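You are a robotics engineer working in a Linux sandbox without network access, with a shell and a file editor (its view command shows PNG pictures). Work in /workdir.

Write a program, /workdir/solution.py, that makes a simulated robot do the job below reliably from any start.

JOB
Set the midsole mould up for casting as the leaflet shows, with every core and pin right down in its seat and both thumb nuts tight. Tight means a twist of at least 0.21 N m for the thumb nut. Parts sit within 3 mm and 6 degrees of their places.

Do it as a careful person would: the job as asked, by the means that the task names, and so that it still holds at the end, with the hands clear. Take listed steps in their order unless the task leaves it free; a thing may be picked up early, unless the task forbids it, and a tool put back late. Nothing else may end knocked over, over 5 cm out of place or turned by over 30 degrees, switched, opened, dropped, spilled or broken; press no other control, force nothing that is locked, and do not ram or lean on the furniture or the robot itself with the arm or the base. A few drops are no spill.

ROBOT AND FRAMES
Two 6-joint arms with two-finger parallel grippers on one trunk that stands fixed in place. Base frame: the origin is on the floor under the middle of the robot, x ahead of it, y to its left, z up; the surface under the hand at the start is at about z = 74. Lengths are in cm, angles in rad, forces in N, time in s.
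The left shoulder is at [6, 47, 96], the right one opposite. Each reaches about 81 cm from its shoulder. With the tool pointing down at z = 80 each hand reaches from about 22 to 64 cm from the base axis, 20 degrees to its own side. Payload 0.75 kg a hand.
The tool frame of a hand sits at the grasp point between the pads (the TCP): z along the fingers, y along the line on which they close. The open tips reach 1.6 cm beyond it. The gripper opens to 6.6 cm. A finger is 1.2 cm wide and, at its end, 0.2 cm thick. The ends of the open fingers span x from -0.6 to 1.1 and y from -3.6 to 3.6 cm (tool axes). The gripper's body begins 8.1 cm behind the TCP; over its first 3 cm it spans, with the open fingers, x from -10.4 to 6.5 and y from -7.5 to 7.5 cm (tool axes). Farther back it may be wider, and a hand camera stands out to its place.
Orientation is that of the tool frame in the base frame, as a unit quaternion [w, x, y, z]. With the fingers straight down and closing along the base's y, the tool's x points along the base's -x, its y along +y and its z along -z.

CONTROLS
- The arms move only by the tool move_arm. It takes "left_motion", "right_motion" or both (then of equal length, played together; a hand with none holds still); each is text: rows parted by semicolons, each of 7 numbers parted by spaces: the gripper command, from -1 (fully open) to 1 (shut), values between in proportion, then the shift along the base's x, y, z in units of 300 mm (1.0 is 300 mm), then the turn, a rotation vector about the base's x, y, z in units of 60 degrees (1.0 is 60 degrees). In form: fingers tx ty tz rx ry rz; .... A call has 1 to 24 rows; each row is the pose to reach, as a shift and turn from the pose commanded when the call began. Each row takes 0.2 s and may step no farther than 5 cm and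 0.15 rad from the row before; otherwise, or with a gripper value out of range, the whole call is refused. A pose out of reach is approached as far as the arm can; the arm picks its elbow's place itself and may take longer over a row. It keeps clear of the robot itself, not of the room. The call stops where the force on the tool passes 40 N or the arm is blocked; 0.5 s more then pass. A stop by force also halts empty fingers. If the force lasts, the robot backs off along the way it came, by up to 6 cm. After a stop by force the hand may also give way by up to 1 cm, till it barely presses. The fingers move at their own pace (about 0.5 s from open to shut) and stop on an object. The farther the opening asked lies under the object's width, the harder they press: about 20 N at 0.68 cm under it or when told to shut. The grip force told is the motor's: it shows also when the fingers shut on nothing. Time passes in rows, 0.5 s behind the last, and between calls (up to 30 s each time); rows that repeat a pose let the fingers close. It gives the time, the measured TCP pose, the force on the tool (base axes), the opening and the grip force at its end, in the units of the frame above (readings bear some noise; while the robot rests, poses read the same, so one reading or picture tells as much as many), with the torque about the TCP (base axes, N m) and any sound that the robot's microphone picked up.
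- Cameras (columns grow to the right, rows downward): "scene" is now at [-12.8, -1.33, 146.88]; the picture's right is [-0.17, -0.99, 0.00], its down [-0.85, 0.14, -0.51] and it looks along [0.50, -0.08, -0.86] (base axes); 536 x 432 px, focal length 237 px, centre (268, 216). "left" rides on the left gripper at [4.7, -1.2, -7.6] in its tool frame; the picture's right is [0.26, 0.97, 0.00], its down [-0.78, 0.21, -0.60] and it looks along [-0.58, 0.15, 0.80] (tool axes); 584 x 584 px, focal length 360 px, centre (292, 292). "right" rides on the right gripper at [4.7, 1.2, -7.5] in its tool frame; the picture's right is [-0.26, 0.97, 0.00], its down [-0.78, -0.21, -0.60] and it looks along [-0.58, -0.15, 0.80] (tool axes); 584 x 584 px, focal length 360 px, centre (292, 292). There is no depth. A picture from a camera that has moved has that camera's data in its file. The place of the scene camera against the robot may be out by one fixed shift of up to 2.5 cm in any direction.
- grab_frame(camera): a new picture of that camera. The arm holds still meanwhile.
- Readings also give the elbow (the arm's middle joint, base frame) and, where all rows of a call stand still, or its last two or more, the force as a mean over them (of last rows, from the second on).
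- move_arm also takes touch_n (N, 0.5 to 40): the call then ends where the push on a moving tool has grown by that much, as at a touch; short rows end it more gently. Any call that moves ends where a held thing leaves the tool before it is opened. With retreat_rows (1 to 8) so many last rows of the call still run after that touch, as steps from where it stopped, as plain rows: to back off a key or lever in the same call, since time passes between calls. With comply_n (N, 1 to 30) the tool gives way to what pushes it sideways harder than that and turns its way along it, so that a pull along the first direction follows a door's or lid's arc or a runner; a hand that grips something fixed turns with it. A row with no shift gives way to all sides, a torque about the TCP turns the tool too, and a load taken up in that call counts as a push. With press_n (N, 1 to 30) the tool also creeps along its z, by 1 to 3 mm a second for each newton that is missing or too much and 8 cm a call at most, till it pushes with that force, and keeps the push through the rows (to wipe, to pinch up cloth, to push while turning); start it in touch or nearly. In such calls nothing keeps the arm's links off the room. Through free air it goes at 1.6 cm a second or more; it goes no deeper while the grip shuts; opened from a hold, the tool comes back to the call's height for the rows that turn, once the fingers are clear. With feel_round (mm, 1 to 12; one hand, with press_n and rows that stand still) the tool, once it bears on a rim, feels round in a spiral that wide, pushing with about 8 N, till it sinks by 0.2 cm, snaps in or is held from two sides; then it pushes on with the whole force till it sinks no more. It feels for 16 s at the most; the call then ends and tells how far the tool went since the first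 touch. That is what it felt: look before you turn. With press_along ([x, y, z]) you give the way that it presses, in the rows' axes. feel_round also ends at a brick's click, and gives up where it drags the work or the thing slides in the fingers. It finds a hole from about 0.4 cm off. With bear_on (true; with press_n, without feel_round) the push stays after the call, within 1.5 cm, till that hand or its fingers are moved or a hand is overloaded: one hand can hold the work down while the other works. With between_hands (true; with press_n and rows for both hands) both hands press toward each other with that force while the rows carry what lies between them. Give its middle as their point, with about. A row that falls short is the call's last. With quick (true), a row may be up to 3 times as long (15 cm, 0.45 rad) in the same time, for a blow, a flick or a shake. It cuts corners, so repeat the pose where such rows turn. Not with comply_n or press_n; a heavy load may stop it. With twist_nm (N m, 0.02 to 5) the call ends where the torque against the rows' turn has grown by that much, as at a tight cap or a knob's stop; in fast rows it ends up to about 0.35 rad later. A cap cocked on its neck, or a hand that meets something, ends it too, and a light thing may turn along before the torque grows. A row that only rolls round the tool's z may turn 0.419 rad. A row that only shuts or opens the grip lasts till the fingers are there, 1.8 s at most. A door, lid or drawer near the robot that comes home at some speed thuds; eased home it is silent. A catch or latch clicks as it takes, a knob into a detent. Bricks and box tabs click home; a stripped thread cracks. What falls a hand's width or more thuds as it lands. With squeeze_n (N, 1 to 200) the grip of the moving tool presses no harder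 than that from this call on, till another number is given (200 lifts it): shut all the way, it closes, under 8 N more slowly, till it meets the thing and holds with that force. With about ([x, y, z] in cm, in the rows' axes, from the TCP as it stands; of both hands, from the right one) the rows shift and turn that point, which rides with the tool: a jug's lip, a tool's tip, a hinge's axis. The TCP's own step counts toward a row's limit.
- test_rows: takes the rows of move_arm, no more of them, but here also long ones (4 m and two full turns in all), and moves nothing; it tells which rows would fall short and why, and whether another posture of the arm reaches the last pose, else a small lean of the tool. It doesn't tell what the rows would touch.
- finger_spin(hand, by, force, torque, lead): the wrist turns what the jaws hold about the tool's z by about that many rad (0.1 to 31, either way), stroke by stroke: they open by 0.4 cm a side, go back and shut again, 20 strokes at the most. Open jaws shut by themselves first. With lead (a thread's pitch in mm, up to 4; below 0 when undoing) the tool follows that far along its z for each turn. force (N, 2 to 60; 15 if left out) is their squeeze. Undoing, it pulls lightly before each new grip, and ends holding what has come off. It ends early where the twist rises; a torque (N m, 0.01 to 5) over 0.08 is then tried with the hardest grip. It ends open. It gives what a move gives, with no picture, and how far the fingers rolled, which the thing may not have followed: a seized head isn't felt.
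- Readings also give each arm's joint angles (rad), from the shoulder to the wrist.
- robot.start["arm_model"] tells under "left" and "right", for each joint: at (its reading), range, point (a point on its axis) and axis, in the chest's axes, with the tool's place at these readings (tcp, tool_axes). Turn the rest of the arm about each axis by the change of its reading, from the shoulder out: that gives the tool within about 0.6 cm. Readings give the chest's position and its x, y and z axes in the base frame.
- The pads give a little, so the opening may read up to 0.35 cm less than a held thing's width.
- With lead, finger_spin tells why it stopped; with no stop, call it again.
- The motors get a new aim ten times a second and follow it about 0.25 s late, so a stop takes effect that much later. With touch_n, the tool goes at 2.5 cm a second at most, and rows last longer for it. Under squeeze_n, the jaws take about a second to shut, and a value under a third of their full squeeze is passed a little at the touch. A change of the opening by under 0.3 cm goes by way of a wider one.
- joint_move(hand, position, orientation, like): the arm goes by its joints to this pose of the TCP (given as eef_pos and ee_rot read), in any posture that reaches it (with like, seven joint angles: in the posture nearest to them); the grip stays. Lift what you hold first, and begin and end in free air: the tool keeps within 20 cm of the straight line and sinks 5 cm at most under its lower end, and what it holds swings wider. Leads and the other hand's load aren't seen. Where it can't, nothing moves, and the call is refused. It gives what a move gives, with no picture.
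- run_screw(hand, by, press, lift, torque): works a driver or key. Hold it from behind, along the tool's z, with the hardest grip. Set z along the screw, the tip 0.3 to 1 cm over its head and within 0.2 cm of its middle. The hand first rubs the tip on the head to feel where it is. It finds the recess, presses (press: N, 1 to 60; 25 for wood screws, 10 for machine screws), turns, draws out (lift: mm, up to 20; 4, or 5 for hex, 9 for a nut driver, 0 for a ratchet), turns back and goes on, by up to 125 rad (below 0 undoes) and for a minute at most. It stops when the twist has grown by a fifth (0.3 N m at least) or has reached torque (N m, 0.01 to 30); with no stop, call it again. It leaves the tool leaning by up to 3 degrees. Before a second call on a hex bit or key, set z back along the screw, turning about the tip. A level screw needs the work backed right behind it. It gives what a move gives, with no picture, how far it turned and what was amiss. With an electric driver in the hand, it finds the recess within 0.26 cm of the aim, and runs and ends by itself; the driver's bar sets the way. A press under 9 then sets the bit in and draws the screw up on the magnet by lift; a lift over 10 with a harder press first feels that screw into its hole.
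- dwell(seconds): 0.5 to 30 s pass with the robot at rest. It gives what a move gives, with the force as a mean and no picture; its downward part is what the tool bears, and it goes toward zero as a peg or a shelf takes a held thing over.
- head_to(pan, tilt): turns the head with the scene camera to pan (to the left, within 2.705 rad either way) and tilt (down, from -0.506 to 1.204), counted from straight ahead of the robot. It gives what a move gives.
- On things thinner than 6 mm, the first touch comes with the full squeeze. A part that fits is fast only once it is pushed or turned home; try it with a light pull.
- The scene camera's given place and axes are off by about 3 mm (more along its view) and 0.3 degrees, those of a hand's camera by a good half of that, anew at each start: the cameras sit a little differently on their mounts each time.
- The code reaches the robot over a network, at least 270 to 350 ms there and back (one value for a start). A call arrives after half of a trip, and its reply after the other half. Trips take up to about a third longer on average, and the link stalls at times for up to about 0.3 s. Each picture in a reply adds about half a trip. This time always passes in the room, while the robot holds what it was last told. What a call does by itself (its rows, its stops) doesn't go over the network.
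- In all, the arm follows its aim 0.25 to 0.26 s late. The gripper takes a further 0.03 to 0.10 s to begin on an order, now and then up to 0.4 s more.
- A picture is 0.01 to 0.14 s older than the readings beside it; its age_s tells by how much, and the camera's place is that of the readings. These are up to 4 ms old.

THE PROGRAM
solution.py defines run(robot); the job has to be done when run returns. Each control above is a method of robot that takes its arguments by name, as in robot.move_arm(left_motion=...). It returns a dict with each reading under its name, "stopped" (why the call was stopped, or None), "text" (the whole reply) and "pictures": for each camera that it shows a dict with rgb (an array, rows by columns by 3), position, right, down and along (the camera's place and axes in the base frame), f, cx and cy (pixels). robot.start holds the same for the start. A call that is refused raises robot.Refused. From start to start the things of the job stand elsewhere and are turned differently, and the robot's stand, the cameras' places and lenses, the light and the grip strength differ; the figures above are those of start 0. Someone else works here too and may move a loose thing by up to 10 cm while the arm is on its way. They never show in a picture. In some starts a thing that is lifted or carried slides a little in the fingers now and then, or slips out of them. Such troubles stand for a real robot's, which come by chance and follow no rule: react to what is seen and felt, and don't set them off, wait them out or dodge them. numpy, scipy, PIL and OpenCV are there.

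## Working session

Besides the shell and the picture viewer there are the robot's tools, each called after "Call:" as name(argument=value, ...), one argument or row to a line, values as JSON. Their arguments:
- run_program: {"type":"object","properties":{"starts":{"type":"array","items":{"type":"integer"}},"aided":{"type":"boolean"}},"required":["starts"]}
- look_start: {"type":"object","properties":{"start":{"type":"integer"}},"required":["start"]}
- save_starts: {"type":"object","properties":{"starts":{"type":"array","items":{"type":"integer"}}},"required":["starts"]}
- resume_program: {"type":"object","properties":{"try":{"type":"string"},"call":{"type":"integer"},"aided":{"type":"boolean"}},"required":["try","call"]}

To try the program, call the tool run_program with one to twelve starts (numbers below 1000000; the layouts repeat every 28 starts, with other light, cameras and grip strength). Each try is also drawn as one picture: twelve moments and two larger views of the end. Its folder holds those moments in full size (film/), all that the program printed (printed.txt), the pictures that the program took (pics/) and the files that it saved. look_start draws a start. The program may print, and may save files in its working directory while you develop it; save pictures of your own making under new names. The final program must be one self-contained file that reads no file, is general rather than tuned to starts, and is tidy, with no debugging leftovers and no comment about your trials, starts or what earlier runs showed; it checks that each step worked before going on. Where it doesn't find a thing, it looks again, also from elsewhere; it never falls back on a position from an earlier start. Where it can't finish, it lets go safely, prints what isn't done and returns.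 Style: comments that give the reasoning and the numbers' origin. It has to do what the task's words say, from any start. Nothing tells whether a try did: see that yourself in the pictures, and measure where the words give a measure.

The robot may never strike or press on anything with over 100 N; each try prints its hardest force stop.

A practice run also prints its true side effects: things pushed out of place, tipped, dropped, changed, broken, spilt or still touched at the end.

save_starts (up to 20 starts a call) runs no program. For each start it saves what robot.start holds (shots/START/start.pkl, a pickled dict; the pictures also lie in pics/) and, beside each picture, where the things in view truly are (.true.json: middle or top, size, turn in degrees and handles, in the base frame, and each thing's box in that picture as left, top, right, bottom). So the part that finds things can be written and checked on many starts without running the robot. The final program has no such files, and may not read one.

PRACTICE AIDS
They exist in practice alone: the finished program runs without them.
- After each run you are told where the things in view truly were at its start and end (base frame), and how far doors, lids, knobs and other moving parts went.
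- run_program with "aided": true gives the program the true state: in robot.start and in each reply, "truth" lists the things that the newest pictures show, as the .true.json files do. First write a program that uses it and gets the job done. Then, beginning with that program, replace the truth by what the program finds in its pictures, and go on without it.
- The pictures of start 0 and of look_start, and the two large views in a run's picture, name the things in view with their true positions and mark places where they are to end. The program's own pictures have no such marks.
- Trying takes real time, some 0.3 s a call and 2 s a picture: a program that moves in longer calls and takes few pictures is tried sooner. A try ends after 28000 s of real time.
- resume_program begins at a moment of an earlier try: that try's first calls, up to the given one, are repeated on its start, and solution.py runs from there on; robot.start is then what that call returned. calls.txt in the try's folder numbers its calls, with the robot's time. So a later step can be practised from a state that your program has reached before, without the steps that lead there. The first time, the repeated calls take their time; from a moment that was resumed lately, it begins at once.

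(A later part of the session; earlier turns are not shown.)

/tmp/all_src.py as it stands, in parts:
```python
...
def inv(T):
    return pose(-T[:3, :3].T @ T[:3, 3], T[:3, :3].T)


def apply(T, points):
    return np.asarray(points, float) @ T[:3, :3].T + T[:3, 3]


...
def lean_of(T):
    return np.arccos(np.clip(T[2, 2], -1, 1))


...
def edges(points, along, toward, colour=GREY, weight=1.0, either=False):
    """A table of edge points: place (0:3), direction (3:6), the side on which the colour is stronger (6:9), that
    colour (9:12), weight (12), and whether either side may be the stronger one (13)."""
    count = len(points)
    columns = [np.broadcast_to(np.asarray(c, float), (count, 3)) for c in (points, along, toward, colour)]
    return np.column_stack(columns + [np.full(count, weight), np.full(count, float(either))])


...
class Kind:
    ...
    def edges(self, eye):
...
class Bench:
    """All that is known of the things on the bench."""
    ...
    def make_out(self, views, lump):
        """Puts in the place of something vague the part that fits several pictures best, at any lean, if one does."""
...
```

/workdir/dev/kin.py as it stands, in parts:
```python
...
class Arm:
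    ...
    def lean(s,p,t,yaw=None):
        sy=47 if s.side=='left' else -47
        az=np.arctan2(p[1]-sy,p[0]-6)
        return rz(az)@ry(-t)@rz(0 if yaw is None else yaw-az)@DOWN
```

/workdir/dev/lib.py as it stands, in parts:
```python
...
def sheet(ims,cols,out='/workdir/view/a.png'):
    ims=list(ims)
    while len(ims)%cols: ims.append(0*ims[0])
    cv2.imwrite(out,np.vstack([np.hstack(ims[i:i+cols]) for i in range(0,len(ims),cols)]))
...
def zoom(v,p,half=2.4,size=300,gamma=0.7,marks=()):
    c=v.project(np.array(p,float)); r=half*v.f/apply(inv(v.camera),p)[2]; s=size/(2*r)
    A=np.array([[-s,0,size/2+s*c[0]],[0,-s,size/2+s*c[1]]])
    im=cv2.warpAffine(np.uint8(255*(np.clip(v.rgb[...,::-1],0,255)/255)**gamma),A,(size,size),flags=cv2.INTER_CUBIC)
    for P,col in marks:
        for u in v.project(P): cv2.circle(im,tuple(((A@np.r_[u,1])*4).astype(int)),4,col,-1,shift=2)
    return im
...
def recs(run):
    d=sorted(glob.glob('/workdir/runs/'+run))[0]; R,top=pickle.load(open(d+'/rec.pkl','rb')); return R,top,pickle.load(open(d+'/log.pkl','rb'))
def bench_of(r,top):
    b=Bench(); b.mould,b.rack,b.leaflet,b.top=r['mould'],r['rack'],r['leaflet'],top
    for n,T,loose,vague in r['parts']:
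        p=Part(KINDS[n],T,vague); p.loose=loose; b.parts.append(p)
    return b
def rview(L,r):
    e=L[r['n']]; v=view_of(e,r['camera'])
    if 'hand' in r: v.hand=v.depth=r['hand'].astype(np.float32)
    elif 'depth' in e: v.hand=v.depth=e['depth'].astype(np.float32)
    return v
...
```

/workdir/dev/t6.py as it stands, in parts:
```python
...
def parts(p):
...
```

```bash
cd /workdir; sed -n 15,58p src/80_job*; cat src/30_vision*
```

```text
    top = PLATE_THICKNESS
    return [[Seat(ARCH, ARCH_SEAT, -1.4, 0.6)],
            [Seat(BALL, BALL_SEAT, -1.4, 0.6)],
            [Seat(HEEL, HEEL_SEAT, -1.4, 0.6)],
            [Seat(GUIDE, place, -1.8, 1.8) for place in GUIDE_HOLES],
            [Seat(PLATE, (0, 0), 0.0, 2.6)],
            [Seat(NUT, place, top, 1.2) for place in STUDS],
            [Seat(PIN, place, top - PIN.neck, PIN.neck) for place in PIN_HOLES],
            [Seat(BUSH, SPRUE_HOLE, top - 0.7, 0.7)]]


class Job(Hands):
    def __init__(self, robot):
        super().__init__(robot)
        self.steps = leaflet_steps()
        self.last_seen = None

    # ---- finding

    def survey(self):
        bench, wrong = self.bench, []
        for pan, tilt in ((-0.15, 0.8), (0.15, 0.7), (-0.45, 0.9), (0.5, 0.8), (0.0, 0.95)):
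            view = self.overview(pan, tilt)
            if bench.lay_out(view, wrong):
                bench.find_plate(view)
                bench.notice(view)
                try:
                    self.use(min(self.arms, key=lambda arm: apart(bench.rack, pose(arm.chain.shoulder))))
                    return self.see_rack()
                except Setback as setback:
                    print(setback)
                    wrong = [] if self.arm.calibrated or wrong else [bench.mould]
                    for arm in self.arms:
                        self.park(arm)
                        arm.forget()
        raise Missing("the mould and the rack can't be made out")

    def at_hand(self, kind):
        return [part for part in self.bench.parts if part.kind is kind and part.loose and not part.vague]

    def see_plate(self, part):
        """At first the plate is taken to lie level, though either way round."""
        slant, side, height, lean = ((0.8, 0.0, 0.04, 0.003), (0.4, 0.5, 1.0, 0.1), (0.7, -0.7, 1.0, 0.1))[part.looks - 1]
        for view in self.views_of(part.middle, 22, [(slant, side)]):


# ---------------------------------------------------------------- fitting shapes to pictures

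class Fit:
    """A shape's pose as found in a picture, with its covariance (a twist in its own frame), how many edge points
    were matched, and how many were in sight. The score tells rival fits apart."""

    def __init__(self, T, cov, count=0.0, in_sight=0.0, score=0.0, info=None):
        self.T, self.cov, self.count, self.in_sight, self.score, self.info = T, cov, count, in_sight, score, info
        self.share = count / max(in_sight, 1.0)


class View:
    """One picture, with the pose of its camera (x to the right, y down, z ahead)."""

    CELL = 3                # px; coarseness of the map of what stands in the way
    NARROW = ((4, 1.0), (2.5, 0.9), (2.5, 0.9))          # rounds of (search reach, blur), px
    WIDE = ((14, 2.5), (8, 1.8), (5, 1.2)) + NARROW[1:]

    def __init__(self, picture):
        self.rgb = picture["rgb"].astype(np.float32)
        self.f = picture["f"]
        self.centre = np.array([picture["cx"], picture["cy"]]) - 0.5
        self.size = np.array(self.rgb.shape[1::-1])
        axes = np.array([picture["right"], picture["down"], picture["along"]]).T
        self.camera = pose(picture["position"], Rotation.from_matrix(axes).as_matrix())
        self.blurs, self.hues = {}, None
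        u, v = np.meshgrid(*(np.arange(1, n + 1, self.CELL) for n in self.size))
        self.cells = self.rays(np.dstack([u, v]))
        self.hand = np.full(u.shape, 1e3, np.float32)
        self.depth = self.hand

    def rays(self, pixels):
        flat = (pixels - self.centre) / self.f
        return np.concatenate([flat, np.ones(flat.shape[:-1] + (1,))], -1)

    def pixels(self, points):
        """Where points given in the camera's frame show."""
        return points[..., :2] / np.maximum(points[..., 2:], 0.5) * self.f + self.centre

    def project(self, points):
        return self.pixels(apply(inv(self.camera), points))

    def on_level(self, pixels, height):
        rays = self.rays(np.asarray(pixels, float)) @ self.camera[:3, :3].T
        return self.camera[:3, 3] + rays * (height - self.camera[2, 3]) / np.minimum(rays[..., 2:], -1e-3)

    def inside(self, pixels, border=4):
        return ((pixels > border) & (pixels < self.size - 1 - border)).all(-1)

    def depth_of(self, solids):
        """The depth at which the solids begin, cell by cell and widened by one cell."""
        depth = np.full(self.hand.shape, 1e3, np.float32)
        for solid in solids:
            solid = solid.at(inv(self.camera))
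            window = np.s_[:, :]
            if solid.points[:, 2].max() < 0.5:
                continue
            if solid.points[:, 2].min() > 0.5:
                cells = self.pixels(solid.points) / self.CELL
                low, high = np.maximum(cells.min(0), 0).astype(int), np.maximum(cells.max(0) + 2, 0).astype(int)
                window = np.s_[low[1]:high[1], low[0]:high[0]]
            if depth[window].size:
                depth[window] = np.minimum(depth[window], solid.hit(np.zeros(3), self.cells[window]))
        return cv2.erode(depth, np.ones((3, 3)))

    def blocked_by(self, solids):
        """Names what may stand in front of the shapes looked for next, besides the hand."""
        self.depth = np.minimum(self.hand, self.depth_of(solids))

    def in_sight(self, pixels, depth):
        cell = np.clip(pixels / self.CELL, 0, np.array(self.depth.shape[::-1]) - 1).astype(int)
        return self.depth[cell[..., 1], cell[..., 0]] > depth - 0.1

    def blurred(self, sigma):
        if sigma not in self.blurs:
            self.blurs[sigma] = cv2.GaussianBlur(self.rgb, (0, 0), sigma)
        return self.blurs[sigma]

    def colours(self, pixels, sigma):
        return cv2.remap(self.blurred(sigma), pixels.astype(np.float32), None, cv2.INTER_LINEAR,
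                         borderMode=cv2.BORDER_REPLICATE)

    def lay(self, M, table):
        """Pixels, unit normals (toward the stronger side) and depths of the edges of a shape at M in the camera."""
        points = apply(M, table[:, :3])
        pixels = self.pixels(points)
        along, toward = (self.pixels(points + 0.01 * table[:, k:k + 3] @ M[:3, :3].T) - pixels for k in (3, 6))
        normals = unit(np.c_[-along[:, 1], along[:, 0]])
        return pixels, normals * np.sign((toward * normals).sum(1))[:, None], points[:, 2]

    def seek(self, table, pixels, normals, depth, reach, sigma):
        """Searches across each edge for a step of its colour. Gives the step's distance and its contrast."""
        pitch = max(0.5, sigma / 2)
        count = int(reach / pitch) + 2
        offsets = np.arange(-count, count + 1) * pitch
        track = pixels[:, None] + offsets[:, None] * normals[:, None]
        beside = 1.5 * max(sigma, 1) * np.c_[-normals[:, 1], normals[:, 0]][:, None]
        rgb = sum(self.colours(track + k * beside, sigma) for k in (-1, 0, 1)) / 3
        level = np.einsum("nkc,nc->nk", rgb, table[:, 9:12])
        rise = (level[:, 2:] - level[:, :-2]) * (sigma + 0.6) / (2 * pitch)
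        rise = np.where(table[:, 13:] > 0, np.abs(rise), rise)
        # A step counts against the brightness around it, so that dim pictures do as well as bright ones.
        contrast = rise / (rgb[:, 1:-1].mean(-1) + 25)
        peak = np.zeros(rise.shape, bool)
        peak[:, 1:-1] = (rise[:, 1:-1] >= rise[:, :-2]) & (rise[:, 1:-1] > rise[:, 2:])
        contrast = np.maximum(contrast, 0) * (peak & self.in_sight(track[:, 1:-1], depth[:, None]))
        offsets = offsets[1:-1]
        liking = contrast / (contrast + 0.06) * np.exp(-0.5 * (offsets / (0.8 * reach)) ** 2)
        rows, best = np.arange(len(table)), np.clip(liking.argmax(1), 1, len(offsets) - 2)
        before, top, after = (rise[rows, best + k] for k in (-1, 0, 1))
        fraction = np.clip(0.5 * (before - after) / np.minimum(before - 2 * top + after, -1e-6), -0.5, 0.5)
        # Mere shading rises just as much some pixels to either side.
        shading = np.minimum(*(rise[rows, np.clip(best + k, 0, len(offsets) - 1)] for k in (-5, 5)))
        sharp = np.clip(1 - shading / np.maximum(top, 1e-6), 0, 1)
        return offsets[best] + pitch * fraction, contrast[rows, best] * sharp

    def sightings(self, shape, T, reach, sigma):
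        """The edge points of a shape at T that are in sight: their table, and in the picture their normals, where
        they were found and with what contrast."""
        M = inv(self.camera) @ T
        table = shape(inv(M)[:3, 3])
        pixels, normals, depth = self.lay(M, table)
        seen = (depth > 2) & self.inside(pixels) & self.in_sight(pixels, depth)
        if seen.sum() < 10:
            return []
        offset, contrast = self.seek(table[seen], pixels[seen], normals[seen], depth[seen], reach, sigma)
        return [(self, table[seen], normals[seen], pixels[seen] + offset[:, None] * normals[seen], contrast)]

    def misses(self, T, table, normals, found):
        """How far edge points were found from where they would show at T, and how a twist of T changes that."""
        M = inv(self.camera) @ T
        points = apply(M, table[:, :3])
        slope = np.c_[normals, -(normals * points[:, :2]).sum(1) / points[:, 2]] * self.f / points[:, 2:] @ M[:3, :3]
        return np.c_[((found - self.pixels(points)) * normals).sum(1), slope, np.cross(table[:, :3], slope)]

    def fit(self, shape, expected, cov, start=None, rounds=WIDE, others=()):
        """Moves a shape until its edges lie on those of this picture and of any others. shape(eye) gives its edges
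        as seen from a place in its own frame; expected and cov say what is known of its pose beforehand."""
        T, prior = expected if start is None else start, np.linalg.inv(cov)
        for reach, sigma in rounds:
            seen = [sighting for view in (self, *others) for sighting in view.sightings(shape, T, reach, sigma)]
            if not seen:
                return Fit(T, cov)
            weights = np.concatenate([table[:, 12] for _, table, *_ in seen])
            contrast = np.concatenate([contrast for *_, contrast in seen])
            # Grain alone makes contrasts of about 0.008.
            strength, scale = np.clip((contrast - 0.008) / 0.05, 0, 1) * weights, max(0.7, reach / 4)
            for _ in range(5):
                rows = np.vstack([view.misses(T, *points) for view, *points, _ in seen])
                miss, jacobian = rows[:, 0], rows[:, 1:]
                # Neighbouring points err alike, so each counts as if it were twice as noisy as the scale.
                weight = strength / (1 + (miss / scale) ** 2) ** 2 / (2 * scale) ** 2
                info = jacobian.T @ (jacobian * weight[:, None])
                pull = jacobian.T @ (weight * miss) - prior @ untwist(inv(expected) @ T)
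                T = T @ twist(np.linalg.solve(info + prior, pull))
        matched = np.abs(miss) < 1.3
        return Fit(T, np.linalg.inv(info + prior), strength @ matched, weights.sum(),
                   (matched * contrast / (contrast + 0.1) - 0.2) @ weights, info)

    def match(self, table, poses, sigma):
        """How well the edges lie on steps of their colour, for each of many poses."""
        M = inv(self.camera) @ poses
        points = np.einsum("kij,nj->kni", M[:, :3, :3], table[:, :3]) + M[:, None, :3, 3]
        pixels = self.pixels(points)
        along, toward = (self.pixels(points + 0.01 * np.einsum("kij,nj->kni", M[:, :3, :3], table[:, k:k + 3]))
                         - pixels for k in (3, 6))
        normals = unit(np.dstack([-along[..., 1], along[..., 0]]))
        normals *= np.sign((toward * normals).sum(-1))[..., None] * sigma
        strong, weak = self.colours(pixels + normals, sigma), self.colours(pixels - normals, sigma)
        rise = ((strong - weak) * table[:, 9:12]).sum(-1) / ((strong + weak).mean(-1) / 2 + 25)
        rise = np.where(table[:, 13] > 0, np.abs(rise), rise)
        seen = self.inside(pixels) & self.in_sight(pixels, points[..., 2])
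        return (rise / (np.abs(rise) + 0.15) * seen) @ table[:, 12] / table[:, 12].sum()

    def best_of(self, shape, poses, sigma, count, unlike, others=()):
        """The few poses that match best and differ from each other by at least so many cm."""
        poses, score = np.array(poses), 0.0
        for view in (self, *others):
            table = shape(apply(inv(poses[len(poses) // 2]), view.camera[:3, 3]))
            table = table[::max(1, len(table) // 160)]
            score += np.concatenate([view.match(table, poses[k:k + 1000], sigma) for k in range(0, len(poses), 1000)])
        corners = np.einsum("kij,nj->kni", poses[:, :3, :3], table[::8, :3]) + poses[:, None, :3, 3]
        chosen = []
        for _ in range(count):
            best = score.argmax()
            chosen.append(poses[best])
            score = np.where(np.linalg.norm(corners - corners[best], axis=-1).max(1) < unlike, -1, score)
        return chosen

    def best_fit(self, shape, expected, cov, starts, rounds=WIDE):
        return max((self.fit(shape, expected, cov, start, rounds) for start in starts), key=lambda fit: fit.score)

    def find(self, shape, expected, cov, swing):
        """As fit, for a shape that may show up to swing (rad) away from where it is expected."""
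        steps = np.arange(-swing, swing + 1e-6, 0.014)
        turns = [(a, b, c) for a in steps for b in steps for c in np.arange(-0.08, 0.09, 0.04)]
        poses = np.tile(np.eye(4), (len(turns), 1, 1))
        poses[:, :3, :3] = Rotation.from_rotvec(turns).as_matrix()
        poses = self.camera @ poses @ inv(self.camera) @ expected
        return self.best_fit(shape, expected, cov, [expected] + self.best_of(shape, poses, 3.5, 6, 1.0))

    def in_fingers(self, kind, tool, gripped):
        """Fits the part in the fingers, and tells whether it has slid between the pads. Where it was gripped is
        known better than one picture can tell, so that is given up only for a clearly better fit."""
        pivot = pose(TIP - 0.4 * UP)
        expected, A = tool @ gripped, adjoint(inv(gripped) @ pivot)
        fit = self.fit(kind.edges, expected, A @ spread(0.08, 0.05, 0.08, 0.01, 0.015, 0.02) @ A.T, rounds=self.WIDE[1:])
        steps = np.arange(-0.96, 1.0, 0.12)
        shifts = np.array([pose((x, 0, z)) for x in steps for z in steps])
        leans = np.array([pivot @ twist((0, 0, 0, 0, lean, 0)) @ inv(pivot) for lean in np.arange(-0.48, 0.5, 0.12)])
        poses = (tool @ shifts[:, None] @ leans @ gripped).reshape(-1, 4, 4)
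        blur, rounds = (3.0, self.WIDE) if kind is PLATE else (1.0, self.WIDE[2:])
        slid = self.best_fit(kind.edges, expected, A @ spread(0.4, 0.06, 0.4, 0.015, 0.15, 0.03) @ A.T,
                             [expected] + self.best_of(kind.edges, poses, blur, 8, 0.15), rounds)
        return (slid, True) if slid.score > fit.score + 0.06 * fit.in_sight + 1 else (fit, False)

    def oval_yaw(self, kind, T):
        """The turn of an upright oval core; None if too little of it shows. Its length and width differ by only a
        millimetre, and its walls mirror the bench, so this goes by the rim of its top face alone. The rim is found
        in linear light, where blur doesn't shift it, and not where the chamfer shows under 3 px wide."""
        light = cv2.GaussianBlur((self.rgb / 255) ** 2.2, (0, 0), 0.6)
        table = ring(0, 0, kind.height, *kind.rim[:, :2].max(0), 120)
        offsets, rows = np.arange(-3.5, 3.51, 0.25), np.arange(len(table))
        for reach in (2.0, 1.5, 1.2):
            M, rim = inv(self.camera) @ T, table[:, :3]
            pixels, normals, depth = self.lay(M, table)

            def shown(shift):
                return ((self.pixels(apply(M, rim + shift)) - pixels) * normals).sum(1)

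            track, beside = pixels[:, None] + offsets[:, None] * normals[:, None], normals[:, None, ::-1] * (-1, 1)
            profile = sum(cv2.remap(light, np.float32(track + k * beside), None, cv2.INTER_CUBIC) for k in (-1, 0, 1)) / 3
            step = profile[:, 20:25].mean(1) - profile[:, 4:9].mean(1)
            rise = ((profile[:, 2:] - profile[:, :-2]) * unit(step)[:, None]).sum(-1)
            best = np.clip((rise * (np.abs(offsets[1:-1]) <= reach)).argmax(1), 1, len(offsets) - 4)
            before, top, after = (rise[rows, best + k] for k in (-1, 0, 1))
            miss = offsets[best + 1] + 0.25 * np.clip(0.5 * (before - after) / np.minimum(before - 2 * top + after, -1e-9),
                                                      -0.5, 0.5)
            contrast = np.linalg.norm(step, axis=1) / (profile.mean((1, 2)) + 0.006)
            chamfer, seen = shown(0.11 * table[:, 6:9] - 0.23 * UP), self.inside(pixels) & self.in_sight(pixels, depth)
            if seen.mean() < 0.85:
                return None
            strength = (seen * (top >= np.maximum(before, after)) * contrast ** 2 / (contrast ** 2 + 1.5) *
                        np.where((chamfer < 0) | (chamfer > 3), 1.0, 0.03))
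            # The unknowns: shifts in x and y, the turn, the size, and a slight stretch along the line of sight.
            flat, ahead = rim * (1, 1, 0), unit(inv(M)[:3, 3] * (1, 1, 0))
            motions = [*np.eye(3)[:2], np.cross(UP, flat), flat, np.outer(flat @ ahead, ahead)]
            jacobian, x = np.column_stack([100 * shown(0.01 * motion) for motion in motions]), np.zeros(5)
            for _ in range(6):
                weight = 4 * strength / (1 + ((miss - jacobian @ x) / 0.35) ** 2)
                info = jacobian.T @ (jacobian * weight[:, None]) + np.linalg.inv(spread(0.3, 0.3, 1.0, 0.02, 0.002))
                x = np.linalg.solve(info, jacobian.T @ (weight * miss))
            T = T @ upright((x[0], x[1], 0), x[2])
            table[:, :2] *= 1 + x[3]
        return yaw_of(T)

    # ---- colours

    def hue(self, name):
        """The pixels whose hue is nearest to the one named. Those that are nearly black have none."""
        if self.hues is None:
            light = np.log(self.blurred(0.9) + 6)
            ratios = light[..., None, ::2] - light[..., None, 1:2]
            self.hues = np.square(ratios - np.float32(list(HUES.values()))).sum(-1).argmin(-1)
            self.hues[light.max(-1) < np.log(32)] = -1
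        return self.hues == list(HUES).index(name)

    def patches(self, mask, least=4):
        """The middle and the area (px) of each connected piece of a mask."""
        _, _, stats, middles = cv2.connectedComponentsWithStats(mask.astype(np.uint8))
        return [(middle, area) for middle, area in zip(middles[1:], stats[1:, cv2.CC_STAT_AREA]) if area >= least]

    def cover(self, solids):
        """The pixels that the solids take up."""
        mask = np.zeros(self.rgb.shape[:2], np.uint8)
        for solid in solids:
            points = apply(inv(self.camera), solid.points)
            if points[:, 2].min() > 0.5:
                cv2.fillConvexPoly(mask, cv2.convexHull((8 * self.pixels(points)).astype(np.int32)), 1, shift=3)
        return mask > 0

    # ---- the whole bench, from above

    GRID = np.dstack(np.meshgrid(np.arange(10, 95, 0.4), np.arange(-75, 75, 0.4)))

    def from_above(self, image, height):
        pixels = self.project(np.dstack([self.GRID, np.full(self.GRID.shape[:2], height)]))
        return cv2.remap(image, pixels.astype(np.float32), None, cv2.INTER_LINEAR, borderMode=cv2.BORDER_REPLICATE)

    def search(self, shape, level, height, count=12):
        """Likely poses of a shape whose frame lies at this height, from its edges at the given level in that frame.
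        They are laid over the view from above in all places and at all turns."""
        table = shape(np.array([0, 0, 1e3]))
        table = table[np.abs(table[:, 2] - level) < 0.01]
        light = np.log(self.from_above(self.blurred(0.8) @ np.float32(GREY), height + level) + 20)
        slopes = np.dstack(np.gradient(cv2.GaussianBlur(light, (0, 0), 1.0))[::-1])
        slopes /= np.linalg.norm(slopes, axis=-1, keepdims=True) + 0.04
        yaws, scores = np.arange(0, 2 * np.pi, np.pi / 45), []
        for yaw in yaws:
            turned, kernel = edges_at(upright((0, 0, 0), yaw), table), np.zeros((121, 121, 2), np.float32)
            x, y = (turned[:, :2] / 0.4 + 60.5).astype(int).T
            np.add.at(kernel, (y, x), unit(turned[:, 6:8]))
            scores.append(sum(cv2.filter2D(slopes[..., k], -1, kernel[..., k]) for k in (0, 1)))
        scores, poses = np.array(scores), []
        best, turn = scores.max(0), scores.argmax(0)
        for _ in range(count):
            cell = np.unravel_index(best.argmax(), best.shape)
            poses.append(upright((*self.GRID[cell], height), yaws[turn[cell]]))
            best[np.linalg.norm(self.GRID - self.GRID[cell], axis=-1) < 3] = -np.inf
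        return poses
```

```bash
cd /workdir; cat dev/lib.py dev/rec.py dev/a10.py dev/ed.py; cat dev/build.py
```

```text
import glob,pickle,json,sys
_src=''.join(open(f).read() for f in sorted(glob.glob('/workdir/src/*.py')))
import os; open('/tmp/all_src%d.py'%os.getpid(),'w').write(_src); os.replace('/tmp/all_src%d.py'%os.getpid(),'/tmp/all_src.py')
exec(compile(_src,'/tmp/all_src.py','exec'))
np.set_printoptions(precision=3,suppress=True,linewidth=200)
def overlay(v,items,crop=None,sc=2,gamma=0.7):
    """items: (shape,T) ; returns upright BGR"""
    im=cv2.resize(np.uint8(255*(np.clip(v.rgb[...,::-1],0,255)/255)**gamma),None,fx=sc,fy=sc,interpolation=cv2.INTER_CUBIC); allp=[]
    for shape,T in items:
        M=inv(v.camera)@T; t=shape(inv(M)[:3,3]); px,n,d=v.lay(M,t); ok=(d>2)&v.inside(px)&v.in_sight(px,d)
        if ok.sum()==0: continue
        off,w=v.seek(t[ok],px[ok],n[ok],d[ok],2.5,0.9); allp.append(px[ok])
        for u,o,ww in zip(px[ok],off,w): cv2.circle(im,tuple(((u+0.5)*sc*4-2).astype(int)),4,(0,255,0) if abs(o)<1.3 and ww>0.023 else (255,0,255),-1,shift=2)
    if crop and allp:
        c=(np.vstack(allp).min(0)+np.vstack(allp).max(0))/2*sc; im=cv2.getRectSubPix(im,(crop,crop),tuple(map(float,c)))
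    return im[::-1,::-1].copy()
def sheet(ims,cols,out='/workdir/view/a.png'):
    ims=list(ims)
    while len(ims)%cols: ims.append(0*ims[0])
    cv2.imwrite(out,np.vstack([np.hstack(ims[i:i+cols]) for i in range(0,len(ims),cols)]))
def load(run):
    return pickle.load(open(sorted(glob.glob('/workdir/runs/'+run+'*'))[0]+'/log.pkl','rb'))
def view_of(e,camera=None):
    k,p=next(iter(e['out']['pictures'].items())); v=View(dict(p,rgb=cv2.imdecode(e['jpg'][k],1)))
    if camera is not None: v.camera=camera
    return v
def zoom(v,p,half=2.4,size=300,gamma=0.7,marks=()):
    c=v.project(np.array(p,float)); r=half*v.f/apply(inv(v.camera),p)[2]; s=size/(2*r)
    A=np.array([[-s,0,size/2+s*c[0]],[0,-s,size/2+s*c[1]]])
    im=cv2.warpAffine(np.uint8(255*(np.clip(v.rgb[...,::-1],0,255)/255)**gamma),A,(size,size),flags=cv2.INTER_CUBIC)
    for P,col in marks:
        for u in v.project(P): cv2.circle(im,tuple(((A@np.r_[u,1])*4).astype(int)),4,col,-1,shift=2)
    return im
def scatter(x,y,title='',size=280,c=None):
    im=np.full((size,size,3),255,np.uint8); x=np.array(x); y=np.array(y); lx,hx,ly,hy=x.min(),x.max()+1e-9,y.min(),y.max()+1e-9
    P=lambda a,b:(int(10+(a-lx)/(hx-lx)*(size-20)),int(size-15-(b-ly)/(hy-ly)*(size-45)))
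    cv2.line(im,P(0,ly),P(0,hy),(200,200,200)); cv2.line(im,P(lx,0),P(hx,0),(200,200,200))
    for i,(a,b) in enumerate(zip(x,y)):
        s=i/len(x) if c is None else c[i]; cv2.circle(im,P(a,b),2,(int(255*(1-s)),0,int(255*s)),-1)
    cv2.putText(im,title,(2,12),0,0.42,(0,0,0)); cv2.putText(im,'x %.1f..%.1f y %.2f..%.2f'%(lx,hx,ly,hy),(2,size-3),0,0.4,(0,90,0)); return im
def state(name):
    K={k.name:k for k in COLOURED+[GUIDE,PLATE]+list(LUMPS.values())}
    class U(pickle.Unpickler):
        def persistent_load(self,p): return None if p[0]=='robot' else K[p[1]] if p[0]=='kind' else K[p[1]].edges
        def find_class(self,m,n): return globals()[n] if m in('__main__','builtins') and n in globals() else super().find_class(m,n)
    return U(open('/tmp/state/%s.pkl'%name,'rb')).load()
_state=state
def state(name):
    j=_state(name)
    for p in j.bench.parts: p.__dict__.setdefault('missed',[])
    return j
KINDS={k.name:k for k in COLOURED+[GUIDE,PLATE]+list(LUMPS.values())}
def recs(run):
    d=sorted(glob.glob('/workdir/runs/'+run))[0]; R,top=pickle.load(open(d+'/rec.pkl','rb')); return R,top,pickle.load(open(d+'/log.pkl','rb'))
def bench_of(r,top):
    b=Bench(); b.mould,b.rack,b.leaflet,b.top=r['mould'],r['rack'],r['leaflet'],top
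    for n,T,loose,vague in r['parts']:
        p=Part(KINDS[n],T,vague); p.loose=loose; b.parts.append(p)
    return b
def rview(L,r):
    e=L[r['n']]; v=view_of(e,r['camera'])
    if 'hand' in r: v.hand=v.depth=r['hand'].astype(np.float32)
    elif 'depth' in e: v.hand=v.depth=e['depth'].astype(np.float32)
    return v
def truth(L,n,name,p):
    for e in L[n::-1]:
        T=e['out'].get('truth'); T=T['things'] if isinstance(T,dict) else T
        got=[t for t in T or [] if t['name']==name]
        if got: return min(got,key=lambda t:np.linalg.norm(np.array(t['centre'])-p))
"""rec.py RUN: replays with the run's own program, records the state at each in_fingers / notice / measure / make_out / height_in -> runs/RUN/rec.pkl"""
import sys,os,pickle,glob; os.chdir('/tmp')
RUN=sys.argv[1]
exec(compile(open('/workdir/runs/'+RUN+'/solution.py').read(),'sol','exec'))
R=[]
_i=Job.__init__
def _i2(s,r): _i(s,r); _S['job']=s
Job.__init__=_i2
def snap(what,view,**k):
    j=_S['job']; b=j.bench; a=j.arm
    R.append(dict(what=what,n=getattr(view,'n',_S['robot'].n),camera=view.camera.copy(),hand=view.hand.astype(np.float16),mould=b.mould,rack=b.rack,leaflet=b.leaflet,
        parts=[(p.kind.name,p.T,p.loose,p.vague) for p in b.parts],**k))
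_f=View.in_fingers
def _f2(s,kind,tool,gripped):
    o=_f(s,kind,tool,gripped); snap('load',s,kind=kind.name,tool=tool,gripped=gripped,first=_S.get('g0'),out=o[0].T,slid=o[1]); return o
View.in_fingers=_f2
_c=Arm.check_load
def _c2(s):
    if s.load is not None and _S.get('part') is not _S.get('move'): _S['part']=_S['move']; _S['g0']=s.gripped
    _c(s)
Arm.check_load=_c2
_t=Hands.take
def _t2(s,m): _S['move']=m; _t(s,m)
Hands.take=_t2
_n=Bench.notice
def _n2(s,v): snap('notice',v); _n(s,v)
Bench.notice=_n2
_m=Bench.measure
def _m2(s,v,p,d,*a): snap('measure',v,index=s.parts.index(p),doubt=d,args=a,yaw_doubt=p.yaw_doubt); return _m(s,v,p,d,*a)
Bench.measure=_m2
_g=Bench.make_out
def _g2(s,V,p): snap('make_out',V[0],index=s.parts.index(p),views=[dict(n=v.n,camera=v.camera.copy(),hand=v.hand.astype(np.float16)) for v in V]); return _g(s,V,p)
Bench.make_out=_g2
_h=Job.height_in
def _h2(s,v,seat,*a): snap('height',v,kind=seat.kind.name,T=s.seen@s.bench.mould@seat.offset,part=seat.part.T,depth=seat.depth); return _h(s,v,seat,*a)
Job.height_in=_h2
try: _job(Spy(None,(RUN,None)))
except EndOfLog: print('end of log')
pickle.dump((R,_S['job'].bench.top),open('/workdir/runs/'+RUN+'/rec.pkl','wb'))
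exec(open('/workdir/dev/lib.py').read())
R,top,L=recs('027_start20'); g=[r for r in R if r['what']=='notice' and r['n'] in(141,143,145)]
b=bench_of(g[0],top); p=[p for p in b.parts if p.kind is BUSH][0]; b.parts.remove(p); mid=p.middle
lump=Part(LUMPS[p.kind.hue],upright((mid[0]+0.5,mid[1]-0.3,b.level_under(mid))),vague=True); b.parts.append(lump)
got=[]
_l=Bench.likeness
def l2(s,view,kind,fit,mask):
    o=_l(s,view,kind,fit,mask); got.append((o,kind,fit)); return o
Bench.likeness=l2
V=[rview(L,r) for r in g]; b.make_out(V,lump)
G=[got[i:i+3] for i in range(0,len(got),3)]
G.sort(key=lambda g:-np.mean([x[0] for x in g]))
for g in G[:8]: print(round(np.mean([x[0] for x in g]),3),g[0][1].name,[round(float(x[2].share),2) for x in g],round(np.degrees(lean_of(g[0][2].T))),g[0][2].T[:3,3].round(2))
up=[g for g in G if g[0][1] is BUSH and lean_of(g[0][2].T)<0.5]
for g in up[:3]: print(round(np.mean([x[0] for x in g]),3),g[0][1].name,[round(float(x[2].share),2) for x in g],round(np.degrees(lean_of(g[0][2].T))),g[0][2].T[:3,3].round(2))
print([v.camera[:3,3] for v in V])
sheet([zoom(v,mid,3,300,marks=[(apply(x[2].T,x[1].edges(apply(inv(x[2].T),v.camera[:3,3]))[:,:3]),(255,0,255))]) for g in(G[0],up[0]) for v,x in zip(V,g)],3)
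import glob
def sub(prefix,old,new):
    f=glob.glob('/workdir/src/'+prefix+'*.py')[0]; s=open(f).read()
    assert s.count(old)==1,(prefix,s.count(old),old[:80])
    open(f,'w').write(s.replace(old,new))
def block(prefix,first,nxt,new):
    """replace from the line starting with `first` up to (not including) `nxt`"""
    f=glob.glob('/workdir/src/'+prefix+'*.py')[0]; s=open(f).read()
    assert s.count(first)==1,(prefix,s.count(first),first)
    a=s.index(first); b=len(s) if nxt is None else s.index(nxt,a+1)
    open(f,'w').write(s[:a]+new+s[b:])
"""build.py [dbg [RUN N]]: concatenates src/*.py (+ dev extras) into solution.py"""
import glob,sys
src=''.join(open(f).read() for f in sorted(glob.glob('/workdir/src/*.py')))
if sys.argv[1:]:
    src+='\n\n'+open('/workdir/dev/spy.py').read()
    if sys.argv[2:]: src+='\nREPLAY=(%r,%s)\n'%(sys.argv[2],sys.argv[3])
    for f in sys.argv[1].split(','): src+='\n'+open('/workdir/dev/'+f+'.py').read()
open('/workdir/solution.py','w').write(src)
compile(src,'solution.py','exec'); print(len(src.splitlines()),'lines')
```

```bash
cd /workdir; cat > dev/b2.py <<'E'
exec(open('/workdir/dev/lib.py').read())
import inspect as _i
run=sys.argv[1]; R,top,L=recs(run)
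M=[r for r in R if r['what']=='make_out']
print([(r['n'],r['parts'][r['index']][0]) for r in M])
which=[int(a) for a in sys.argv[2:]] or [0]
ims=[]
for w in which:
    r=M[w]; b=bench_of(r,top); lump=b.parts[r['index']]; mid=lump.middle
    V=[rview(L,v) for v in r['views']]
    got=[]; _l=Bench.likeness; lean=[]
    def l2(s,view,kind,fit,mask):
        o=_l(s,view,kind,fit,mask); got.append((o,kind,fit)); return o
    _g=Bench.guesses
    def g2(s,*a):
        o=_g(s,*a); lean.extend(x[2] for x in o); return o
    Bench.likeness=l2; Bench.guesses=g2
    b.make_out(V,lump); Bench.likeness=_l; Bench.guesses=_g
    n=len(V); G=[got[i:i+n]+[lean[i//n]] for i in range(0,len(got),n)]
    sc=lambda g:np.average([x[0] for x in g[:n]],weights=[x[2].in_sight+1 for x in g[:n]])
    G.sort(key=lambda g:-sc(g))
    print('case',w,r['n'],lump.kind.name,mid,'->',b.parts[-1].kind.name,round(np.degrees(lean_of(b.parts[-1].T))),b.parts[-1].middle)
    for g in G[:5]+[g for g in G if not g[-1]][:3]: print('  ',round(sc(g),3),g[-1],g[0][1].name,[round(float(x[2].share),2) for x in g[:n]],[round(float(2*x[0]-x[2].share),2) for x in g[:n]],round(np.degrees(lean_of(g[0][2].T))),g[0][2].T[:3,3].round(2))
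    for g in ([G[0]]+[g for g in G if not g[-1]][:1] if G else []):
        ims+=[zoom(v,mid,3,300,marks=[(apply(x[2].T,x[1].edges(apply(inv(x[2].T),v.camera[:3,3]))[:,:3]),(255,0,255))]) for v,x in zip(V,g)]
    if not G: ims+=[zoom(v,mid,3,300) for v in V]
sheet(ims,3)
E
python3 dev/b2.py 028_start21 0 1 2 3 4 5 | head -70; python3 dev/b2.py 028_start7 0
```

```text
[(753, 'something red'), (767, 'something red'), (781, 'something red'), (795, 'something red'), (809, 'something red'), (823, 'something red'), (837, 'something red'), (851, 'something red'), (865, 'something red'), (879, 'something red'), (893, 'something red')]
case 0 753 something red [ 43.047 -22.537  75.   ] -> core pin 90 [ 43.13  -22.435  74.63 ]
   0.757 False core pin [0.86, 0.77, 0.61] [0.75, 0.78, 0.78] 90 [ 42.08 -19.87  74.67]
   0.752 True core pin [0.85, 0.84, 0.55] [0.73, 0.75, 0.78] 91 [ 41.93 -19.88  74.84]
   0.747 True core pin [0.99, 0.78, 0.46] [0.72, 0.67, 0.88] 109 [ 41.56 -20.16  75.81]
   0.726 False core pin [0.86, 0.72, 0.52] [0.76, 0.78, 0.73] 90 [ 42.09 -19.89  74.66]
   0.711 True core pin [0.82, 0.78, 0.37] [0.71, 0.7, 0.82] 34 [ 43.33 -20.85  72.64]
   0.757 False core pin [0.86, 0.77, 0.61] [0.75, 0.78, 0.78] 90 [ 42.08 -19.87  74.67]
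   0.726 False core pin [0.86, 0.72, 0.52] [0.76, 0.78, 0.73] 90 [ 42.09 -19.89  74.66]
   0.587 False core pin [0.55, 0.36, 0.4] [0.74, 0.75, 0.74] 90 [ 44.27 -24.98  74.66]
case 1 767 something red [ 43.03  -22.507  75.   ] -> core pin 90 [ 43.127 -22.443  74.63 ]
   0.763 False core pin [0.9, 0.73, 0.62] [0.71, 0.84, 0.78] 90 [ 42.13 -19.84  74.67]
   0.762 False core pin [0.9, 0.73, 0.62] [0.72, 0.84, 0.76] 90 [ 42.13 -19.84  74.66]
   0.737 True core pin [0.98, 0.63, 0.59] [0.68, 0.72, 0.84] 109 [ 41.57 -20.11  75.89]
   0.726 True core pin [0.77, 0.81, 0.48] [0.67, 0.76, 0.83] 35 [ 43.41 -20.81  72.66]
   0.723 True core pin [0.89, 0.77, 0.42] [0.69, 0.77, 0.81] 97 [ 41.78 -19.91  75.19]
   0.763 False core pin [0.9, 0.73, 0.62] [0.71, 0.84, 0.78] 90 [ 42.13 -19.84  74.67]
   0.762 False core pin [0.9, 0.73, 0.62] [0.72, 0.84, 0.76] 90 [ 42.13 -19.84  74.66]
   0.524 False core pin [0.37, 0.4, 0.27] [0.72, 0.77, 0.61] 90 [ 44.33 -25.1   74.63]
case 2 781 something red [ 42.982 -22.517  75.   ] -> core pin 90 [ 43.117 -22.425  74.63 ]
   0.748 True core pin [0.87, 0.82, 0.59] [0.64, 0.78, 0.78] 91 [ 41.96 -19.86  74.76]
   0.747 False core pin [0.93, 0.72, 0.6] [0.65, 0.8, 0.78] 90 [ 42.1  -19.82  74.67]
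   0.745 False core pin [0.9, 0.73, 0.61] [0.66, 0.81, 0.77] 90 [ 42.14 -19.82  74.66]
   0.743 True core pin [1.0, 0.75, 0.53] [0.62, 0.69, 0.88] 108 [ 41.58 -20.1   75.78]
   0.675 True core pin [0.73, 0.68, 0.59] [0.62, 0.66, 0.77] 55 [ 42.85 -20.06  73.46]
   0.747 False core pin [0.93, 0.72, 0.6] [0.65, 0.8, 0.78] 90 [ 42.1  -19.82  74.67]
   0.745 False core pin [0.9, 0.73, 0.61] [0.66, 0.81, 0.77] 90 [ 42.14 -19.82  74.66]
   0.573 False core pin [0.53, 0.35, 0.39] [0.65, 0.77, 0.75] 90 [ 44.29 -24.94  74.65]
case 3 795 something red [ 42.99  -22.504  75.   ] -> core pin 90 [ 43.105 -22.442  74.63 ]
   0.749 False core pin [0.95, 0.77, 0.53] [0.73, 0.8, 0.75] 90 [ 42.08 -19.84  74.66]
   0.74 True core pin [0.96, 0.74, 0.51] [0.7, 0.68, 0.88] 111 [ 41.53 -20.17  75.91]
   0.739 False core pin [0.95, 0.74, 0.5] [0.73, 0.8, 0.74] 90 [ 42.08 -19.84  74.66]
   0.737 True core pin [0.87, 0.74, 0.55] [0.71, 0.77, 0.78] 91 [ 41.92 -19.85  74.81]
   0.688 True core pin [0.74, 0.62, 0.54] [0.7, 0.71, 0.81] 29 [ 43.28 -21.04  72.48]
   0.749 False core pin [0.95, 0.77, 0.53] [0.73, 0.8, 0.75] 90 [ 42.08 -19.84  74.66]
   0.739 False core pin [0.95, 0.74, 0.5] [0.73, 0.8, 0.74] 90 [ 42.08 -19.84  74.66]
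   0.593 False core pin [0.56, 0.39, 0.42] [0.71, 0.75, 0.73] 90 [ 44.28 -24.93  74.65]
case 4 809 something red [ 42.979 -22.489  75.   ] -> core pin 90 [ 43.118 -22.428  74.63 ]
   0.778 False core pin [0.95, 0.8, 0.59] [0.72, 0.84, 0.78] 90 [ 42.11 -19.81  74.66]
   0.776 False core pin [0.93, 0.78, 0.61] [0.72, 0.84, 0.78] 90 [ 42.1  -19.81  74.66]
   0.748 True core pin [0.99, 0.68, 0.56] [0.68, 0.74, 0.86] 108 [ 41.57 -20.07  75.8 ]
   0.734 True core pin [0.9, 0.81, 0.43] [0.68, 0.78, 0.82] 98 [ 41.76 -19.88  75.22]
   0.732 True core pin [0.8, 0.82, 0.46] [0.67, 0.75, 0.84] 37 [ 43.32 -20.68  72.72]
   0.778 False core pin [0.95, 0.8, 0.59] [0.72, 0.84, 0.78] 90 [ 42.11 -19.81  74.66]
   0.776 False core pin [0.93, 0.78, 0.61] [0.72, 0.84, 0.78] 90 [ 42.1  -19.81  74.66]
   0.6 False core pin [0.54, 0.38, 0.41] [0.71, 0.82, 0.75] 90 [ 44.27 -24.93  74.65]
case 5 823 something red [ 43.013 -22.47   75.   ] -> core pin 90 [ 43.09  -22.419  74.63 ]
   0.764 False core pin [0.88, 0.78, 0.62] [0.73, 0.79, 0.78] 90 [ 42.08 -19.83  74.67]
   0.763 False core pin [0.9, 0.78, 0.6] [0.73, 0.78, 0.78] 90 [ 42.08 -19.83  74.67]
   0.734 True core pin [0.94, 0.72, 0.5] [0.71, 0.67, 0.89] 112 [ 41.52 -20.21  75.95]
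   0.723 True core pin [0.84, 0.75, 0.47] [0.73, 0.77, 0.78] 90 [ 41.92 -19.87  74.78]
   0.686 True core pin [0.76, 0.62, 0.49] [0.7, 0.7, 0.81] 29 [ 43.24 -21.05  72.48]
   0.764 False core pin [0.88, 0.78, 0.62] [0.73, 0.79, 0.78] 90 [ 42.08 -19.83  74.67]
   0.763 False core pin [0.9, 0.78, 0.6] [0.73, 0.78, 0.78] 90 [ 42.08 -19.83  74.67]
   0.592 False core pin [0.55, 0.37, 0.41] [0.74, 0.75, 0.74] 90 [ 44.24 -24.96  74.65]
[(517, 'thumb nut'), (544, 'sprue bush'), (551, 'something brass')]
case 0 517 thumb nut [41.89  12.059 74.935] -> thumb nut 0 [41.89  12.059 74.935]
   0.545 True thumb nut [0.32, 0.66, 0.16] [0.77, 0.83, 0.6] 30 [42.19 11.62 74.26]
   0.544 True thumb nut [0.38, 0.38, 0.29] [0.75, 0.79, 0.64] 149 [41.78 12.66 76.24]
   0.531 True thumb nut [0.31, 0.53, 0.1] [0.79, 0.82, 0.64] 118 [40.84 12.17 75.75]
   0.528 True sprue bush [0.41, 0.41, 0.26] [0.71, 0.76, 0.62] 121 [41.38 13.28 76.29]
   0.526 True sprue bush [0.35, 0.38, 0.26] [0.73, 0.77, 0.67] 112 [40.87 13.13 76.11]
   0.501 False thumb nut [0.76, 0.09, 0.07] [0.84, 0.69, 0.51] 0 [41.93 11.69 73.95]
   0.495 False thumb nut [0.26, 0.42, 0.15] [0.76, 0.79, 0.59] 90 [40.77 12.45 75.47]
   0.49 False thumb nut [0.29, 0.29, 0.29] [0.61, 0.72, 0.73] 90 [40.48 12.13 75.44]
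```

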